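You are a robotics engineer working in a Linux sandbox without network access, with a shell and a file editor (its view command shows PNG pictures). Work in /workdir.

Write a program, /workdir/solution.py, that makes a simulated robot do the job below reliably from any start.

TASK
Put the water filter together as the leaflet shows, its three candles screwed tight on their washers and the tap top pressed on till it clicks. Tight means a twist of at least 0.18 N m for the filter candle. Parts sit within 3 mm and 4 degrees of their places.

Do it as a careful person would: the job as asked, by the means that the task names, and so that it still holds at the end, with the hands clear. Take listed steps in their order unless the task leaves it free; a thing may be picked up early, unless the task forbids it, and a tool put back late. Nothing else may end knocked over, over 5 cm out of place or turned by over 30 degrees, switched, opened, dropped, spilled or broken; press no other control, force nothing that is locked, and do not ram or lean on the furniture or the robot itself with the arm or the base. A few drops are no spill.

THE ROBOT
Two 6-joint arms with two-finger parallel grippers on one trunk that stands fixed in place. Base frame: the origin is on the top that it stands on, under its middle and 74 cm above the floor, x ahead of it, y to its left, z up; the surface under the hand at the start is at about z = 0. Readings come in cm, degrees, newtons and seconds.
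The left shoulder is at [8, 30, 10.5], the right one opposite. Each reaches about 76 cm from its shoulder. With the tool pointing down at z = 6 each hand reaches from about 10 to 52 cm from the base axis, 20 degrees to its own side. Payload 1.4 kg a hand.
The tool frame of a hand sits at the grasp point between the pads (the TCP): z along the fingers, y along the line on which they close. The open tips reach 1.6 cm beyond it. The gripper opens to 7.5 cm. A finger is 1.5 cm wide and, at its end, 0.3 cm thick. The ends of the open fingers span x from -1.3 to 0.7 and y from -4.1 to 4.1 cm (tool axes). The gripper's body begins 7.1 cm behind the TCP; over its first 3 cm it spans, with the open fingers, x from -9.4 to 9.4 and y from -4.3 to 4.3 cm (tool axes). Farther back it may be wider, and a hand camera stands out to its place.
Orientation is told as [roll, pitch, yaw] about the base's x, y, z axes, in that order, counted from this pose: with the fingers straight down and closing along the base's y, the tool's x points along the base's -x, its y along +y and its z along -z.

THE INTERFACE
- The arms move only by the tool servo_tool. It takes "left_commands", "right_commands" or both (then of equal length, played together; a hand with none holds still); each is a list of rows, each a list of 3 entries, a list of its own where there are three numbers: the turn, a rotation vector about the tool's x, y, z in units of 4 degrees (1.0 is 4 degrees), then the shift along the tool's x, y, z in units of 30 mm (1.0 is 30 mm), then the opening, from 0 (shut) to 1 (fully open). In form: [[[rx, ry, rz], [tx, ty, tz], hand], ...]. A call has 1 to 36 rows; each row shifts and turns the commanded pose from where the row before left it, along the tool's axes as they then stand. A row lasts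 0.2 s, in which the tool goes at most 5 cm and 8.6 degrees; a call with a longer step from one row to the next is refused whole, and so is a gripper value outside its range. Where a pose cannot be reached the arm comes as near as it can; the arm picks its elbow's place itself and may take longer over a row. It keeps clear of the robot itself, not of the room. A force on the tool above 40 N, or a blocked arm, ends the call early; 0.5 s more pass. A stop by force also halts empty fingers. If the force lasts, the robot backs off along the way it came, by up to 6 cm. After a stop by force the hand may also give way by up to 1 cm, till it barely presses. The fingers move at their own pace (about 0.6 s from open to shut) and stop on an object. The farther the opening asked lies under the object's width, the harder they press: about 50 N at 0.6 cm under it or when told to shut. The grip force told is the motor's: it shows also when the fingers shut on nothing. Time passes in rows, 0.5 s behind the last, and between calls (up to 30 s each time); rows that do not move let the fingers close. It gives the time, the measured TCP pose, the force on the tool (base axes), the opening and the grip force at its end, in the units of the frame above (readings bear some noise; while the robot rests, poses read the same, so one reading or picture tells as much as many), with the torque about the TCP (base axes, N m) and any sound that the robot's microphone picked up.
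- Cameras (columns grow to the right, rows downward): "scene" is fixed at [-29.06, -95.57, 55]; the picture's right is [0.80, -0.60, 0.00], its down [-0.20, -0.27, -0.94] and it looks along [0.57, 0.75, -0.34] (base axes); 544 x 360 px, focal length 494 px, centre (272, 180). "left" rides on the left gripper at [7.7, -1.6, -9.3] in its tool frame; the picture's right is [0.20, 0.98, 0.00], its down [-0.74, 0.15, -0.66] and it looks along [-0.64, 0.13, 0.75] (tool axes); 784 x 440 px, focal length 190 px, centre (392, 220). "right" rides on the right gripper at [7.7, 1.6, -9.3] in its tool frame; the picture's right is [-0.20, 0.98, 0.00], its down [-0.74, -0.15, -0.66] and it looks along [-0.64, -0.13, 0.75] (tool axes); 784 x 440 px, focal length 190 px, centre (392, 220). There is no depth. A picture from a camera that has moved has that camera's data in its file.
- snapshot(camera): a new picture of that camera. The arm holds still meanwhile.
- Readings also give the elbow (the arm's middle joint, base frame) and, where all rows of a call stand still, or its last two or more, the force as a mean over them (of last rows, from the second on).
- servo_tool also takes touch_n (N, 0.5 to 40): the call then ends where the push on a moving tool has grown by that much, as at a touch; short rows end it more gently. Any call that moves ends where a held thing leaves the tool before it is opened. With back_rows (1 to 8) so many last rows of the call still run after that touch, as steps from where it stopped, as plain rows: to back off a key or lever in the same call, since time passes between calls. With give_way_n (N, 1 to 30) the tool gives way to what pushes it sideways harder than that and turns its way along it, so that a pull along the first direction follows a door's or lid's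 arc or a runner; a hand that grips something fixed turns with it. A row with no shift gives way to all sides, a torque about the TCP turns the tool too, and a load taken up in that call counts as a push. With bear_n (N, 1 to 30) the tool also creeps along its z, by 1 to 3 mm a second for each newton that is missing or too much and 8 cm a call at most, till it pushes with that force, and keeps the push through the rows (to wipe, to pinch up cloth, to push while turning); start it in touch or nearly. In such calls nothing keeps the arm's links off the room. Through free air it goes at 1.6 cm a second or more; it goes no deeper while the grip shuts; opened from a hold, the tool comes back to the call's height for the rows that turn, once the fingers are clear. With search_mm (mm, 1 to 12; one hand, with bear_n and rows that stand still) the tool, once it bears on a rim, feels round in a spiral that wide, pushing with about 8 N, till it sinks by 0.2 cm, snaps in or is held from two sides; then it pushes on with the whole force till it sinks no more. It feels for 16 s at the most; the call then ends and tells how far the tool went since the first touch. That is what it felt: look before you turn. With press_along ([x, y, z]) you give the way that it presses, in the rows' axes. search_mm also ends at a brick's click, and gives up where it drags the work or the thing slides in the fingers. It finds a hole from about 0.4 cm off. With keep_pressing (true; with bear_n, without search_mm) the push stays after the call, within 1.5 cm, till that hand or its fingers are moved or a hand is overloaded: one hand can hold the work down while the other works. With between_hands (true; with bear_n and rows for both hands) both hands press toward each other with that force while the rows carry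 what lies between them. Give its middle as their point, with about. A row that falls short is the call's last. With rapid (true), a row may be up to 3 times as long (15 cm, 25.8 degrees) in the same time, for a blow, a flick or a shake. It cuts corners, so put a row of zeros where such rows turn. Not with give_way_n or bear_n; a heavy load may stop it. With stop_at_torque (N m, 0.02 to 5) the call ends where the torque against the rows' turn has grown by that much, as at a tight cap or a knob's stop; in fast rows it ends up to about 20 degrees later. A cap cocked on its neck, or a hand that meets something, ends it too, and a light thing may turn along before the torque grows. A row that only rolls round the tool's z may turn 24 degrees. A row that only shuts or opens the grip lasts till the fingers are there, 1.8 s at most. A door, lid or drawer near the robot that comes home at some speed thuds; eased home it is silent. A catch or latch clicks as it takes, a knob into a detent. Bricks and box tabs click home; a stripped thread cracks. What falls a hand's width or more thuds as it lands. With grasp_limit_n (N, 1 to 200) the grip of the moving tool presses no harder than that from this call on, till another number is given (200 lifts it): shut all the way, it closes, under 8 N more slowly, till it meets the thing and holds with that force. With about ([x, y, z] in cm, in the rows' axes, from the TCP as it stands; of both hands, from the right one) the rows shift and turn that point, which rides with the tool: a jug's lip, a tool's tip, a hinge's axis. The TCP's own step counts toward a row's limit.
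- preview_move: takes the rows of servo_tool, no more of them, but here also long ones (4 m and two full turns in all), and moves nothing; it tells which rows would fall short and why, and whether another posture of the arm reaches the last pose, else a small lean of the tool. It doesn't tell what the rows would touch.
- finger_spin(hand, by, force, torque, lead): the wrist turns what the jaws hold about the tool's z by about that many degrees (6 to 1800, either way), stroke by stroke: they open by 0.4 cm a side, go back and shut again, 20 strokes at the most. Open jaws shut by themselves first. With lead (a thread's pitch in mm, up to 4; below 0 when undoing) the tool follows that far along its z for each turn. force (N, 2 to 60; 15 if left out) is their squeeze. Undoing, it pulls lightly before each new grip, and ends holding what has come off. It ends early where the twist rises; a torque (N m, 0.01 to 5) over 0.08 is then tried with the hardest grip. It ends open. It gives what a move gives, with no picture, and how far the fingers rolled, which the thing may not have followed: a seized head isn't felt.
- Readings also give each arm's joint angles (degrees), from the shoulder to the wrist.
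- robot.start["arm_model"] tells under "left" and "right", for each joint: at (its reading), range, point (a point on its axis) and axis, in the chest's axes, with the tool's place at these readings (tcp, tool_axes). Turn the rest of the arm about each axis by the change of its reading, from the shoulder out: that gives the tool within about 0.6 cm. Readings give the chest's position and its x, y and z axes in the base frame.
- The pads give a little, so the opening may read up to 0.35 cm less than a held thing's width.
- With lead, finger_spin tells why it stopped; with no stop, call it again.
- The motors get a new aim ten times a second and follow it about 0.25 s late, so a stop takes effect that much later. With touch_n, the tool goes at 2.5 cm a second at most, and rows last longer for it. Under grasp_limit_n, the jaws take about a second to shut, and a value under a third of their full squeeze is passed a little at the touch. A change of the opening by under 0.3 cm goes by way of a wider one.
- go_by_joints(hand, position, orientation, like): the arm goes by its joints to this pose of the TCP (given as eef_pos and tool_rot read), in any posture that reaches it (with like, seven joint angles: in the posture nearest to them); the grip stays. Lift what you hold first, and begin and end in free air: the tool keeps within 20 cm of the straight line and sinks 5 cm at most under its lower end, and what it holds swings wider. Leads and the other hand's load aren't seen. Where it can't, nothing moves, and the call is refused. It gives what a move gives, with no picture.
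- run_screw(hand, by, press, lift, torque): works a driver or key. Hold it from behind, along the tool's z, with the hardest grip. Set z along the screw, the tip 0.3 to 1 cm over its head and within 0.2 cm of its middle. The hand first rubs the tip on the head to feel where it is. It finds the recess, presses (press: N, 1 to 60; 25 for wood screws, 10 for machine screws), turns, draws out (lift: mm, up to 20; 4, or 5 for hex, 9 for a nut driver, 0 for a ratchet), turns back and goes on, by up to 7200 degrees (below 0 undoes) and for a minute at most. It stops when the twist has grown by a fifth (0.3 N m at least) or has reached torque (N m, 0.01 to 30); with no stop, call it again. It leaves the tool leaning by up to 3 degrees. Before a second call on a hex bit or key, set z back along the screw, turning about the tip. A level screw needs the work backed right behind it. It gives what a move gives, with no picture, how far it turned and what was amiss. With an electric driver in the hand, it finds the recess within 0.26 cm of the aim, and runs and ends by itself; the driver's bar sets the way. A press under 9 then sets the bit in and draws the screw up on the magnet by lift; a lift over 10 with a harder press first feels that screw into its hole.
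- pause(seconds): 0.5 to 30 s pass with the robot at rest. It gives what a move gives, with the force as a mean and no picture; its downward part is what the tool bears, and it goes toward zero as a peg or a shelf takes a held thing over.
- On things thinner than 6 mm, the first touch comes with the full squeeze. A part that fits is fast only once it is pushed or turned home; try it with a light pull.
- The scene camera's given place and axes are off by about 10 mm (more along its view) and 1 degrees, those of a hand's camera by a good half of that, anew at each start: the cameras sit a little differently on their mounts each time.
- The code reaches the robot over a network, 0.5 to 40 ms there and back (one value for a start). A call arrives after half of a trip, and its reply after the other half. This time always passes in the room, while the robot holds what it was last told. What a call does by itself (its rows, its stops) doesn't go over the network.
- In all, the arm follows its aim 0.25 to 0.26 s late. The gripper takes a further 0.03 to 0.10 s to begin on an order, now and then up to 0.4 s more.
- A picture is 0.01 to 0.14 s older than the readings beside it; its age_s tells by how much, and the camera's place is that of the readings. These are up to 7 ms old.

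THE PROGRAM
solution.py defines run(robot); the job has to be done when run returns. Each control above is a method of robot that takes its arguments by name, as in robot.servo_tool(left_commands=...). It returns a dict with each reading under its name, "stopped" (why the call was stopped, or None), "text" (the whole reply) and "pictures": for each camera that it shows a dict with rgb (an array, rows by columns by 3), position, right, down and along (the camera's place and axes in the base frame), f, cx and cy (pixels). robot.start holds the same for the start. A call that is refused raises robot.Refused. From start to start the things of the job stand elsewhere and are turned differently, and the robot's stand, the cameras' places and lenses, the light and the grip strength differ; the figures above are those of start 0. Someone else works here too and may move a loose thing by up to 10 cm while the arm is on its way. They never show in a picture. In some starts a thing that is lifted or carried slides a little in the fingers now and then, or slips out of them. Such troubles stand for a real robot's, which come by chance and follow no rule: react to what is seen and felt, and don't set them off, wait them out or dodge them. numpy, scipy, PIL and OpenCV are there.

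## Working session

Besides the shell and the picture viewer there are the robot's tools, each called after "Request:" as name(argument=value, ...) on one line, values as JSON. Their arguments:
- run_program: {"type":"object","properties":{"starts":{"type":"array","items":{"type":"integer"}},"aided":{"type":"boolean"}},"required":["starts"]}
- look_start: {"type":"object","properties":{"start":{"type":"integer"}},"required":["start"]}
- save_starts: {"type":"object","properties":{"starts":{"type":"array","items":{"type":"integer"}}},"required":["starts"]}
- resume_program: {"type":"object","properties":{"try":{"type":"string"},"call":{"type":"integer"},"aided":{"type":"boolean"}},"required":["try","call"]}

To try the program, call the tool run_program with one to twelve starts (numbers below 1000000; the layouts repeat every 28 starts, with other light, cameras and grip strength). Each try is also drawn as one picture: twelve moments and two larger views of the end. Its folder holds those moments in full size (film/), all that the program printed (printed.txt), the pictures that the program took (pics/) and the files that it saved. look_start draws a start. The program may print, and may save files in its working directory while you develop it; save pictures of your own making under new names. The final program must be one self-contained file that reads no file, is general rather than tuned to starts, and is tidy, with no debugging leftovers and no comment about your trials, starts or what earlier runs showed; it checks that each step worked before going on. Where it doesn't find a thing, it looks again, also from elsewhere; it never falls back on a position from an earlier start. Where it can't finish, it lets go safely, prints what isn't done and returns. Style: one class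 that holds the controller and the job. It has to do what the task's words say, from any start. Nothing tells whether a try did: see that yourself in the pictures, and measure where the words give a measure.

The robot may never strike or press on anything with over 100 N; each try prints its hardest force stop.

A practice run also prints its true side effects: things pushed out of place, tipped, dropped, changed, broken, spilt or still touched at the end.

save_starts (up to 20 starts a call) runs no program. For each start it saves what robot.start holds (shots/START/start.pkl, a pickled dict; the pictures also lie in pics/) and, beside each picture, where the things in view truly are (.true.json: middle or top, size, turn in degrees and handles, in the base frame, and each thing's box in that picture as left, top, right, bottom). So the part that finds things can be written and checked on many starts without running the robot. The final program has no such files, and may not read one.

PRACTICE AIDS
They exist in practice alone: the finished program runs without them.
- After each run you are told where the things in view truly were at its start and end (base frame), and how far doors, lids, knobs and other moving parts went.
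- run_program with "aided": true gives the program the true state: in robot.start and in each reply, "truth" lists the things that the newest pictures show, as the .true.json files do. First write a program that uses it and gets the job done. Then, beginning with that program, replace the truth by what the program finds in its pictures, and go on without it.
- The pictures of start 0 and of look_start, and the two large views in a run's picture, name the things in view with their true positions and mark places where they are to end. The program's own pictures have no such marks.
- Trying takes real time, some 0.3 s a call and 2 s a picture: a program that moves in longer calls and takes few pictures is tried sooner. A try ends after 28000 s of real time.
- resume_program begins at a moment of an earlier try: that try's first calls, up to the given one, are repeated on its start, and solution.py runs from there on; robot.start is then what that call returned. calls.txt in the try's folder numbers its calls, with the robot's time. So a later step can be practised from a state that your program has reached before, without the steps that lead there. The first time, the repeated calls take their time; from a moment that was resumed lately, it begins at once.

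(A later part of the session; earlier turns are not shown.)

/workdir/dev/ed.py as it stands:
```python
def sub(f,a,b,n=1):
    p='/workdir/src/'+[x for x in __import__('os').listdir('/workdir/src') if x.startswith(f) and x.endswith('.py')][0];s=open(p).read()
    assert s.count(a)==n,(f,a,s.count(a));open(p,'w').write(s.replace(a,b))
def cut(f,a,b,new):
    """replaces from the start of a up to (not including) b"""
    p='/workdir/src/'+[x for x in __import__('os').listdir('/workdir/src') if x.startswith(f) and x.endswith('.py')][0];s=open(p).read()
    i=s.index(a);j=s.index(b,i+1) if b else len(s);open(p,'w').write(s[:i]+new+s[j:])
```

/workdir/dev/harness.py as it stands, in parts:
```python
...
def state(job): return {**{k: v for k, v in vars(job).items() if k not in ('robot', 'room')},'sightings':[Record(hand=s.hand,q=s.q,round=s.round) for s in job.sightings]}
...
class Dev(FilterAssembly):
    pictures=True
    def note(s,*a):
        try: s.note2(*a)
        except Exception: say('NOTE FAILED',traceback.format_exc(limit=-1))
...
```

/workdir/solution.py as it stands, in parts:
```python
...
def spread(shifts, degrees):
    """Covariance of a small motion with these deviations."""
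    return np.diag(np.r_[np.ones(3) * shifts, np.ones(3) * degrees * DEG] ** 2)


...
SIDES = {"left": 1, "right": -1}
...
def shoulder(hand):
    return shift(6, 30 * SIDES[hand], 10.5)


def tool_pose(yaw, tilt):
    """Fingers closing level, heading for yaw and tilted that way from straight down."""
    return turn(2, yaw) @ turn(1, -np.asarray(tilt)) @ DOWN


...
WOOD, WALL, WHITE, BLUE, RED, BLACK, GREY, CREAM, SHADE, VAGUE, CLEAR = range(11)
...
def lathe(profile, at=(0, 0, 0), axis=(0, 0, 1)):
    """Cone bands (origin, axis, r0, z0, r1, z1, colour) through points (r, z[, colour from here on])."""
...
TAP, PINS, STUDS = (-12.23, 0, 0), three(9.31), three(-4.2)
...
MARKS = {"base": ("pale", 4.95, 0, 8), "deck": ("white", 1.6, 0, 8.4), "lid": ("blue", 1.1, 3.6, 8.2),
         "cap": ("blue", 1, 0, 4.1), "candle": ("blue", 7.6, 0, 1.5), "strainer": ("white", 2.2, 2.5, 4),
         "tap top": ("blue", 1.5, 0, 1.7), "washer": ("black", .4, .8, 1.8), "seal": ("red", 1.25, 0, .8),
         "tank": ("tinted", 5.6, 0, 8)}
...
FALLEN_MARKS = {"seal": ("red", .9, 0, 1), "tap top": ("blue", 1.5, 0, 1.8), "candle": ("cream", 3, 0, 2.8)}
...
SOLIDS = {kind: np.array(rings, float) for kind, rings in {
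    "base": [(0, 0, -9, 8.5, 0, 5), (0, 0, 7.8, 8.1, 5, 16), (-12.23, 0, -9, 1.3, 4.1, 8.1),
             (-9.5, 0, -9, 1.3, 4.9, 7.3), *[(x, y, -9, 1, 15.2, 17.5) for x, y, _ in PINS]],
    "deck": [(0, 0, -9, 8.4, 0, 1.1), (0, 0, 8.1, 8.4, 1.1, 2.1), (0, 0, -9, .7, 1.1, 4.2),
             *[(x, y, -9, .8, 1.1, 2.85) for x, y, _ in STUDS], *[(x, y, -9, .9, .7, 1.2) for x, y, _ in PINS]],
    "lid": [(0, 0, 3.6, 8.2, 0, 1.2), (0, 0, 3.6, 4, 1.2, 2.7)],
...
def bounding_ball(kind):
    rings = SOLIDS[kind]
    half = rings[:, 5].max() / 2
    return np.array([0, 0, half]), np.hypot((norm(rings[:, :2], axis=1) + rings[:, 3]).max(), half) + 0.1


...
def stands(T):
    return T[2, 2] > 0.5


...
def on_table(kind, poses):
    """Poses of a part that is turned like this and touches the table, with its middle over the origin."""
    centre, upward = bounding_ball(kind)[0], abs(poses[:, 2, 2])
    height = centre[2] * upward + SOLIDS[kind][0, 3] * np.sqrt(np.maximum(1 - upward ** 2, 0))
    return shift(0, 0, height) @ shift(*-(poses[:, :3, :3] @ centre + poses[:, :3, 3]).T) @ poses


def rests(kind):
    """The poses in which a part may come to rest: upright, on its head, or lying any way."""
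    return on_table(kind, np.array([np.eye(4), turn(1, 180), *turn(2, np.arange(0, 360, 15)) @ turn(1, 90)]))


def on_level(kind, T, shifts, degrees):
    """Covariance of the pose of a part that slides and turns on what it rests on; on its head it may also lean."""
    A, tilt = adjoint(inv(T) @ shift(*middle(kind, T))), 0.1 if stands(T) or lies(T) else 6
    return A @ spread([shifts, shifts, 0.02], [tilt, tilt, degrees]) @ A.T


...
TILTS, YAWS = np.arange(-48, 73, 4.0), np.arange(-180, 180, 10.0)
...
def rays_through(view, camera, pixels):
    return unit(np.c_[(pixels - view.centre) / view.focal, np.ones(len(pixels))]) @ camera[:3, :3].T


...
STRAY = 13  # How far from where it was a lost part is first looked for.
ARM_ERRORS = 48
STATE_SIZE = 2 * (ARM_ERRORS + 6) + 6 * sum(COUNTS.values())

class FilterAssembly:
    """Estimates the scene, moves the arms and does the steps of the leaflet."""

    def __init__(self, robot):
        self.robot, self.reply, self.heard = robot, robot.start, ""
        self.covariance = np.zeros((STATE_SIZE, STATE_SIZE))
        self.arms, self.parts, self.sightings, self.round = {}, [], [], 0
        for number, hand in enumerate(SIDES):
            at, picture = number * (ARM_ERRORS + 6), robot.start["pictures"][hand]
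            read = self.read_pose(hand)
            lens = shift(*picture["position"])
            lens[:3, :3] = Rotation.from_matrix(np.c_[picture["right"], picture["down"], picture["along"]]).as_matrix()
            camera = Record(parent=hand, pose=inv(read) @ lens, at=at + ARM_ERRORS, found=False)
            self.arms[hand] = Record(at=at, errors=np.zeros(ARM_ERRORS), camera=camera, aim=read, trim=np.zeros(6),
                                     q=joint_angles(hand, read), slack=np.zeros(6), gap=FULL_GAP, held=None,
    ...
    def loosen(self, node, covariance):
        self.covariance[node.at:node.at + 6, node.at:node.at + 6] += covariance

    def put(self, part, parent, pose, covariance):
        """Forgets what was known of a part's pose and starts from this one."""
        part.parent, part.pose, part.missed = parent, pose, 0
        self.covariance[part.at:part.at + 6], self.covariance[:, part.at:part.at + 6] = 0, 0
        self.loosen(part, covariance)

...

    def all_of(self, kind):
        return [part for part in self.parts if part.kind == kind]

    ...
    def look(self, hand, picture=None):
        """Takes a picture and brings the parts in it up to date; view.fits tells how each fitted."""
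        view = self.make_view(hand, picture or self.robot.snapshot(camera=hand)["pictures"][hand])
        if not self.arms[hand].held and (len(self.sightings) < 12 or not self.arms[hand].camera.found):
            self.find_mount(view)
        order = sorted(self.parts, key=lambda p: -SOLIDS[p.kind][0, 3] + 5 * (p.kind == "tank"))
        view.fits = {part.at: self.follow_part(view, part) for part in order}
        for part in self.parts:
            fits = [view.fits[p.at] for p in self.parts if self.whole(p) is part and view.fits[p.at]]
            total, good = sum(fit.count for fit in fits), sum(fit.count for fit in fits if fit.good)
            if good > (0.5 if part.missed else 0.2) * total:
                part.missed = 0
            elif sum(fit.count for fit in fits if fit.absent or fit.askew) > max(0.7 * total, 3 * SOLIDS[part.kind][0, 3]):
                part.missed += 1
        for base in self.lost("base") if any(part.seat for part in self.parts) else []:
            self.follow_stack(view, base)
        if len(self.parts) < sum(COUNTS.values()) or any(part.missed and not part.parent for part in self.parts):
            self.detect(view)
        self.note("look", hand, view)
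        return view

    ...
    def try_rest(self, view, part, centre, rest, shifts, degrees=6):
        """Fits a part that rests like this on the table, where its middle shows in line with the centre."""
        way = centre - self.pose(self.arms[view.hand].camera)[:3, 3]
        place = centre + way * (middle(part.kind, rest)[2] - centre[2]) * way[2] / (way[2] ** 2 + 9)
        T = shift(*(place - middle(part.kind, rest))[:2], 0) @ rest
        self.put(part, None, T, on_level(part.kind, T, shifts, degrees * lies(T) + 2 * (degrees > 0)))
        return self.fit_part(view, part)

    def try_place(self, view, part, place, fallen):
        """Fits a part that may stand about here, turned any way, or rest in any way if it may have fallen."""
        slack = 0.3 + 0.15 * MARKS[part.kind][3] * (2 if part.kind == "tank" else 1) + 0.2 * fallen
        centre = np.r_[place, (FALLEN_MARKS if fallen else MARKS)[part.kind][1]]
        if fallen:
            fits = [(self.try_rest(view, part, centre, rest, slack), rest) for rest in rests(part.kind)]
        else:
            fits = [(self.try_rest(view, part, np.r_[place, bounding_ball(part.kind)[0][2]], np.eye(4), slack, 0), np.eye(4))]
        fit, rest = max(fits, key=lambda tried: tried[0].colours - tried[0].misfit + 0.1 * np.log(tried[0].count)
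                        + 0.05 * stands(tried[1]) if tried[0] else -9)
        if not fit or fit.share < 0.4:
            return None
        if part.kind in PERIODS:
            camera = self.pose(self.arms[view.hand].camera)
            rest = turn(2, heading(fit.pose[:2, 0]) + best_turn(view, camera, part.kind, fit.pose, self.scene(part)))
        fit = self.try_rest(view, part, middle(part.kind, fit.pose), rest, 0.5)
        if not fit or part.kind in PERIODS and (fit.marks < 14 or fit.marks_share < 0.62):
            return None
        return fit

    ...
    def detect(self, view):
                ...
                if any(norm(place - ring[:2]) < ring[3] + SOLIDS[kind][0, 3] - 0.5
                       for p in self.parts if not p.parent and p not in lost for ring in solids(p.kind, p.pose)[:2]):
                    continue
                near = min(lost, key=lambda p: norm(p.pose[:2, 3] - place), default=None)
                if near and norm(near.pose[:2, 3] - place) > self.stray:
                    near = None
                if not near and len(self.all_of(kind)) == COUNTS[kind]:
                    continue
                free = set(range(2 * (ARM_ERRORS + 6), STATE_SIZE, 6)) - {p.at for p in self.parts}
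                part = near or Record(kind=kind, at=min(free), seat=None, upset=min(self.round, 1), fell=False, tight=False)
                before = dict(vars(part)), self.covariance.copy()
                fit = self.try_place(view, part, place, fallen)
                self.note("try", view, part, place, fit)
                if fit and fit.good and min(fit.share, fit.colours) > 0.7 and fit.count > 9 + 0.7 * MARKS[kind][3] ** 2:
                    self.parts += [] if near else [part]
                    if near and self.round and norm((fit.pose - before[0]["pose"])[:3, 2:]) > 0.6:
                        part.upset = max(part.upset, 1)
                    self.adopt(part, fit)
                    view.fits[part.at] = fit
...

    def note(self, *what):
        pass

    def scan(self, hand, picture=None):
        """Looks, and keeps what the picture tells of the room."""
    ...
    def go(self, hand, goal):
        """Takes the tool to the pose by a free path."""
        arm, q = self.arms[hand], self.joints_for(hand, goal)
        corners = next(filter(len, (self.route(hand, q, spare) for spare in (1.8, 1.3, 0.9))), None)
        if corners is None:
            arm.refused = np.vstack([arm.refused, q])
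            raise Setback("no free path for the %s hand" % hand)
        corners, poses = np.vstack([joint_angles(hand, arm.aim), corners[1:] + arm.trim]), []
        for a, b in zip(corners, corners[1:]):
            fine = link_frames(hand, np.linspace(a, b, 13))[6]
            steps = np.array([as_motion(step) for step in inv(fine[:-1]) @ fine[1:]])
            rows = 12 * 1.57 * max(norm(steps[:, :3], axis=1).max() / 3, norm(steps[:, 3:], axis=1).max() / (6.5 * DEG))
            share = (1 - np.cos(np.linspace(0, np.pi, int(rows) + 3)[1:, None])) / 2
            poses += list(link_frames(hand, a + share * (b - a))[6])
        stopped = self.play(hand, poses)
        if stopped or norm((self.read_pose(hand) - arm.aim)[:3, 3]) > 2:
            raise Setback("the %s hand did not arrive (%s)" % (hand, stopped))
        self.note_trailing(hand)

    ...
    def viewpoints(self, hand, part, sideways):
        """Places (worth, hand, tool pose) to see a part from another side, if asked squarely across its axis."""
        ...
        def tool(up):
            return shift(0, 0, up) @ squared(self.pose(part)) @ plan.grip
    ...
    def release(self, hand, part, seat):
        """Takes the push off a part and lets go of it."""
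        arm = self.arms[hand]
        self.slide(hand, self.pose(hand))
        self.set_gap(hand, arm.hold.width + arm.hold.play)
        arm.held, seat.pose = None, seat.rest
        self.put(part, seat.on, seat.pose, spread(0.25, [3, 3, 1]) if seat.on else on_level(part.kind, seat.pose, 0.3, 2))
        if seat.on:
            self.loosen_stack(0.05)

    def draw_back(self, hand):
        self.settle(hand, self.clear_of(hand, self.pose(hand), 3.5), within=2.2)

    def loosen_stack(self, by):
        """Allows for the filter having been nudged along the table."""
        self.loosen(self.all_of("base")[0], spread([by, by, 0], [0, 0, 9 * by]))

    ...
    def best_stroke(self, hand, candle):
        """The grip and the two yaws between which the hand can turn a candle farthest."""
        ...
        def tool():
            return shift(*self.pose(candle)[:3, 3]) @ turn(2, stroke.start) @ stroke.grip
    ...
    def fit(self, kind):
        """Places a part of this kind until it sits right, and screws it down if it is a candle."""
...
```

```bash
cd /workdir; grep -E "RESULT|lower" runs/045_start638/notes.txt | sed 's/sig \[[^]]*\]//' | cut -c1-150
```

```text
495 lower tank est [0.18 0.02 1.05] [ 0.2 -0.9 -0.1]  true [0.6  0.43 1.  ] 0 0 F [-0.9, 0.2, 2.8] 0.32 0
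496 lower tank est [0.23 0.08 1.06] [ 0.5 -1.3 -0.2]  true [0.6  0.43 1.  ] 0 0 F [-0.9, 0.3, 0.2] 0.32 0.3
497 lower tank est [ 0.35 -0.04  1.09] [ 0.2 -1.5 -0.2]  true [0.73 0.28 0.9 ] 1 0 F [-0.8, 0.7, -0.1] 0.32 0.5
501 lower tank est [0.24 0.13 1.08] [ 0.3 -1.3  0.1]  true [0.71 0.54 1.  ] 0 0 F [0.0, 0.1, 0.7] 0.32 0
502 lower tank est [0.51 0.24 1.09] [ 0.5 -1.5  0.1]  true [0.93 0.58 0.9 ] 1 0 F [0.4, 0.0, -0.4] 0.32 0.3
503 lower tank est [0.44 0.1  1.09] [ 0.4 -1.6 -0. ]  true [0.84 0.38 0.9 ] 1 0 F [-0.1, -0.8, 0.4] 0.32 0.5
507 lower tank est [0.19 0.11 1.06] [ 0.4 -1.1  0.2]  true [0.69 0.42 1.  ] 0 0 F [0.0, 0.4, 1.5] 0.32 0
508 lower tank est [0.55 0.12 1.1 ] [ 0.4 -1.6 -0. ]  true [0.91 0.47 0.9 ] 1 0 F [0.1, 0.8, 0.9] 0.32 0.3
509 lower tank est [0.51 0.14 1.13] [ 0.2 -1.6 -0. ]  true [0.91 0.47 0.9 ] 1 0 F [0.9, -0.5, 1.9] 0.32 0.5
513 lower tank est [0.28 0.11 1.09] [ 0.2 -0.9  0. ]  true [0.71 0.48 1.  ] 0 0 F [-0.1, -0.2, 1.4] 0.32 0
514 lower tank est [0.36 0.05 1.09] [ 0.2 -1.3 -0.1]  true [0.77 0.41 0.9 ] 0 0 F [-0.6, 0.4, 0.6] 0.32 0.3
515 lower tank est [ 0.42 -0.08  1.13] [-0.  -1.5 -0.3]  true [0.9  0.25 0.9 ] 1 0 F [-1.3, 0.5, 1.2] 0.32 0.5
RESULT (0.5, 0.4) the tank does not go in 26 [0.49 0.39 1.13]
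521 lower tank est [0.08 0.   1.07] [ 0.2 -0.8 -0.1]  true [0.5 0.4 1. ] 0 0 F [-0.6, 1.0, 0.6] 0.32 0
522 lower tank est [ 0.09 -0.02  1.03] [ 0.4 -0.9 -0.2]  true [0.56 0.33 1.  ] 0 0 F [-1.2, 0.9, 0.6] 0.32 0.3
523 lower tank est [ 0.17 -0.12  1.11] [-0.1 -1.1 -0.4]  true [0.69 0.17 1.  ] 0 0 F [-0.4, -0.6, 1.7] 0.32 0.5
527 lower tank est [0.4  0.19 1.04] [ 0.3 -1.2  0.2]  true [0.89 0.48 0.9 ] 0 0 F [-0.2, 0.4, 1.5] 0.32 0
528 lower tank est [0.41 0.03 1.09] [ 0.1 -1.3 -0.2]  true [0.89 0.48 0.9 ] 0 0 F [-0.4, -0.3, -0.2] 0.32 0.3
529 lower tank est [0.37 0.1  1.06] [ 0.3 -1.2 -0. ]  true [0.81 0.42 0.9 ] 0 0 F [-1.1, 0.1, -1.6] 0.32 0.5
533 lower tank est [0.48 0.22 1.05] [ 0.3 -1.2  0.3]  true [0.96 0.57 0.9 ] 0 0 F [0.2, -0.1, 1.4] 0.32 0
534 lower tank est [0.68 0.07 1.05] [ 0.2 -1.6 -0. ]  true [1.08 0.41 0.9 ] 1 0 F [-1.2, 0.5, -1.8] 0.32 0.3
535 lower tank est [0.48 0.25 1.04] [ 0.4 -1.5  0.1]  true [0.9  0.65 0.9 ] 1 0 F [0.1, 0.2, 0.6] 0.32 0.5
540 lower tank est [0.17 0.05 1.06] [ 0.1 -0.9  0.2]  true [0.67 0.38 1.  ] 0 0 F [-1.0, -0.3, 2.6] 0.32 0
541 lower tank est [0.25 0.01 1.06] [ 0.1 -1.   0.1]  true [0.73 0.3  1.  ] 0 0 F [-0.2, -0.2, 2.2] 0.32 0.3
542 lower tank est [ 0.37 -0.21  1.1 ] [-0.2 -1.3 -0.4]  true [0.78 0.08 0.9 ] 1 0 F [-2.3, 1.4, 0.5] 0.32 0.5
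RESULT (0.7, 0) the tank does not go in 26 [ 0.79 -0.02  1.1 ]
550 lower tank est [0.42 0.05 1.06] [ 0.1 -0.9  0.1]  true [0.92 0.37 1.  ] 0 0 F [0.8, 0.2, 1.4] 0.32 0
551 lower tank est [0.42 0.01 1.08] [-0.  -1.1 -0.3]  true [0.84 0.31 0.9 ] 0 0 F [-0.2, -0.1, 0.1] 0.32 0.3
552 lower tank est [ 0.47 -0.06  1.06] [-0.1 -1.5 -0.4]  true [0.78 0.39 0.9 ] 1 0 F [-0.7, 1.1, 0.2] 0.32 0.5
556 lower tank est [0.42 0.07 1.04] [ 0.  -1.3 -0.2]  true [0.75 0.51 0.9 ] 0 0 F [0.5, 0.9, -0.2] 0.32 0
557 lower tank est [ 0.55 -0.07  1.03] [-0.1 -1.5 -0.2]  true [0.87 0.35 0.8 ] 1 0 F [0.3, 0.6, -0.1] 0.32 0.3
558 lower tank est [0.52 0.03 1.05] [-0.  -1.5 -0.2]  true [0.89 0.49 0.8 ] 1 0 F [-0.5, 0.1, 0.0] 0.32 0.5
562 lower tank est [0.07 0.04 1.09] [-0.  -0.8  0.1]  true [0.52 0.5  1.  ] 0 0 F [0.0, 0.8, 2.3] 0.32 0
563 lower tank est [0.52 0.01 1.02] [-0.1 -1.3  0.1]  true [0.93 0.3  0.8 ] 1 0 F [-0.4, 0.4, -0.6] 0.32 0.3
564 lower tank est [0.67 0.05 1.02] [ 0.  -1.4 -0. ]  true [1.02 0.51 0.8 ] 1 0 F [0.6, 0.7, -0.8] 0.32 0.5
571 lower tank est [0.43 0.09 1.02] [ 0.5 -1.5 -0.2]  true [0.75 0.45 0.9 ] 1 0 F [-0.6, 0.2, -0.6] 0.32 0
572 lower tank est [0.49 0.   1.  ] [ 0.2 -1.4 -0.2]  true [0.81 0.38 0.8 ] 1 0 F [-0.2, 0.6, -0.7] 0.32 0.3
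573 lower tank est [0.44 0.08 0.99] [ 0.3 -1.5 -0.1]  true [0.75 0.45 0.8 ] 1 0 F [-0.5, 0.4, -0.6] 0.32 0.5
RESULT (0.4, -0.5) the tank does not go in 30 [ 0.79 -0.32  0.99]
580 lower tank est [0.09 0.01 0.3 ] [ 0.1 -0.  -0. ]  true [0.47 0.39 0.1 ] 1 0 F [0.8, -0.5, -1.1] 0.32 0
581 lower tank est [ 0.22 -0.06  0.11] [ 0.2 -0.7 -0.1]  true [ 0.61  0.38 -0.  ] 0 0 F [-0.2, 0.7, 0.2] -0.35 0
RESULT (-0.5, 0) in 6 [-0.35 -0.32  0.11]
585 lower tank est [0.39 0.16 1.05] [ 0.5 -1.1  0.1]  true [0.78 0.43 0.8 ] 1 0 F [0.0, -1.0, 1.7] 0.32 0
586 lower tank est [0.53 0.13 1.11] [ 0.4 -1.4 -0.3]  true [0.86 0.49 0.9 ] 1 0 F [0.4, 0.5, 0.5] 0.32 0.3
587 lower tank est [0.65 0.15 1.09] [ 0.3 -1.7 -0.4]  true [0.94 0.56 0.9 ] 1 0 F [0.6, -0.1, 0.5] 0.32 0.5
591 lower tank est [0.01 0.08 1.05] [ 0.4 -0.7 -0.1]  true [0.31 0.47 0.9 ] 0 0 F [-0.4, 0.3, 1.8] 0.32 0
592 lower tank est [0.25 0.18 1.07] [ 0.4 -1.1 -0.1]  true [0.59 0.43 0.9 ] 1 0 F [-0.7, -0.6, 1.2] 0.32 0.3
593 lower tank est [0.55 0.16 1.12] [ 0.4 -1.6 -0.3]  true [0.81 0.48 0.9 ] 1 0 F [0.0, 0.9, 0.9] 0.32 0.5
597 lower tank est [0.13 0.13 1.1 ] [ 0.4 -0.9 -0.1]  true [0.44 0.48 0.9 ] 1 0 F [-0.1, -0.6, 1.0] 0.32 0
598 lower tank est [0.26 0.11 1.1 ] [ 0.4 -1.3 -0.2]  true [0.51 0.4  1.  ] 1 0 F [-0.8, 0.9, 1.3] 0.32 0.3
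599 lower tank est [0.67 0.21 1.13] [ 0.4 -1.9 -0.3]  true [0.88 0.57 0.9 ] 1 0 F [-0.9, 0.3, -1.1] 0.32 0.5
603 lower tank est [-0.03  0.08  1.04] [ 0.3 -0.7 -0.1]  true [0.31 0.41 0.9 ] 0 0 F [-0.9, 0.6, 1.6] 0.32 0
604 lower tank est [0.52 0.18 1.07] [ 0.5 -1.5 -0.1]  true [0.75 0.5  0.9 ] 1 0 F [-0.3, 0.5, 1.6] 0.32 0.3
605 lower tank est [0.64 0.26 1.09] [ 0.6 -1.5 -0.1]  true [0.91 0.62 0.8 ] 1 0 F [-0.5, -0.2, 1.3] 0.32 0.5
RESULT (0, 0.6) the tank does not go in 24 [0.18 0.71 1.09]
611 lower tank est [0.03 0.09 1.02] [ 0.6 -1.   0.1]  true [0.26 0.53 0.8 ] 1 0 F [0.8, 0.9, 2.3] 0.32 0
612 lower tank est [-0.12  0.22  0.29] [0.2 0.1 0.1]  true [ 0.2   0.61 -0.  ] 1 0 F [0.1, 0.2, -2.4] 0.32 0.3
613 lower tank est [-0.08  0.23  0.14] [ 0.5 -0.7  0.1]  true [ 0.2   0.61 -0.  ] 1 0 F [0.1, 1.5, 0.9] -0.35 0
RESULT (-0.3, -0.5) in 6 [-0.26 -0.4   0.14]
```

```bash
cd /workdir; grep -n "self.note(" src/*.py | cut -c1-150; awk 'length>120 {print FILENAME": "FNR": "$0}' src/*.py; sed -n '/def insert/,/regrip=True/p' src/h_handling.py
```

```text
src/e_seeing.py:57:        self.note("mount", view.hand, fit, guess)
src/e_seeing.py:125:                self.note("mishap", part, fit, other)
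src/e_seeing.py:137:            self.note("try", view, base, shifts, fit)
src/e_seeing.py:166:        self.note("look", hand, view)
src/e_seeing.py:274:                self.note("try", view, part, place, fit)
src/f_moving.py:172:        self.note("settle", hand, goal)
src/f_moving.py:353:            self.note("study", part, view, fits, total)
src/h_handling.py:45:        self.note("shut", hand, part)
src/h_handling.py:81:            self.note("hover", hand, part, seat)
src/h_handling.py:94:        self.note("lower", hand, part, seat, up, wiggle)
src/h_handling.py:148:            self.note("seated", hand, part, seat)
src/i_screwing.py:32:        self.note("swing", hand, candle, reached)
src/i_screwing.py:77:            self.note("stroke", turned, candle.pose[:3, 3])
src/j_job.py:35:            self.note("plan", relay)
src/j_job.py:41:        self.note("plan", plan)
src/j_job.py:76:            self.note("setback", Setback("does not sit right"))
src/j_job.py:111:                self.note("setback", trouble)
src/j_job.py:138:                self.note("step", steps[0])
src/b_parts.py: 33:         *[lathe([(0, 15.2, VAGUE), (1.45, 15.2), (1.45, 15.94), (.8, 15.94, WHITE), (0, 15.94)], p * .98) for p in PINS]]),
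src/d_class.py: 36:             for block, prior in ((36, spread(0.4, 0.8)), (42, spread(0.3, 1.5)), (ARM_ERRORS, spread([0.4, 0.4, 0.7], 0.45))):
src/e_seeing.py: 13:         gains, points = expected.sum(1) / seen.sum(1), camera[:3, 3] + depth[:, None] * rays_through(view, camera, pixels)
src/e_seeing.py: 160:             elif sum(fit.count for fit in fits if fit.absent or fit.askew) > max(0.7 * total, 3 * SOLIDS[part.kind][0, 3]):
src/e_seeing.py: 231:             fits = [(self.try_rest(view, part, np.r_[place, bounding_ball(part.kind)[0][2]], np.eye(4), slack, 0), np.eye(4))]
src/e_seeing.py: 271:                 part = near or Record(kind=kind, at=min(free), seat=None, upset=min(self.round, 1), fell=False, tight=False)
src/f_moving.py: 24:         least = 0.45 * ((norm((tool - upper_arm)[..., :3], axis=-1) - tool[..., 3] - upper_arm[..., 3]).min((1, 2)) - 0.3)
src/f_moving.py: 61:         radius = norm(tools[:, :2, 3] - shoulder(hand)[:2, 3], axis=1)[side] * np.where(mix[1] < 0.4, 1, 0.4 + 0.7 * mix[1])
src/f_moving.py: 333:         return max(SIDES, key=lambda hand: sum(sorted(worth + 50 for worth, *_ in self.viewpoints(hand, part, True))[-9:]))
src/g_planning.py: 71:         flat, slanted = (on_table(kind, tool_pose(YAWS[::2], tilt) @ part.pose) for tilt in (level, np.clip(level, -34, 30)))
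src/h_handling.py: 131:         self.put(part, seat.on, seat.pose, spread(0.25, [3, 3, 1]) if seat.on else on_level(part.kind, seat.pose, 0.3, 2))
src/i_screwing.py: 47:         stroke = max((self.best_stroke(hand, candle) for hand in SIDES), key=lambda s: s.worth + 20 * (s.hand == "left"))
    def insert(self, hand, part, seat):
        """Leads the part down into its seat; where it stays on the rim, it is eased in or lifted and led in anew.

        The soft arm gives way forward when a wide part bears on a rim, so the later tries aim farther back.
        """
        entry, aim = SEATS[part.kind].entry, seat.pose
        back = turn(2, heading((aim @ inv(part.pose))[:2, 1]) + 90)[:3, 0] * SOLIDS[part.kind][0, 3]
        for share in (0.015 * (part.kind == "tank"), 0.06, 0.1, 0.03):
            seat.pose = shift(*back * share) @ aim
            self.line_up(hand, part, seat, entry + 0.55)
            for up in np.linspace(entry, -0.35, 2 + int(entry + 0.2))[1:]:
                if not any(self.lower(hand, part, seat, up, wiggle) < max(up + 0.35, 0.2) for wiggle in (0, 0.3, 0.5)):
                    break
            if self.off_seat(part, seat)[2] < max(0.2, entry / 4):
                return
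            self.look(hand)
        raise Setback("the %s does not go in" % part.kind, regrip=True)
```

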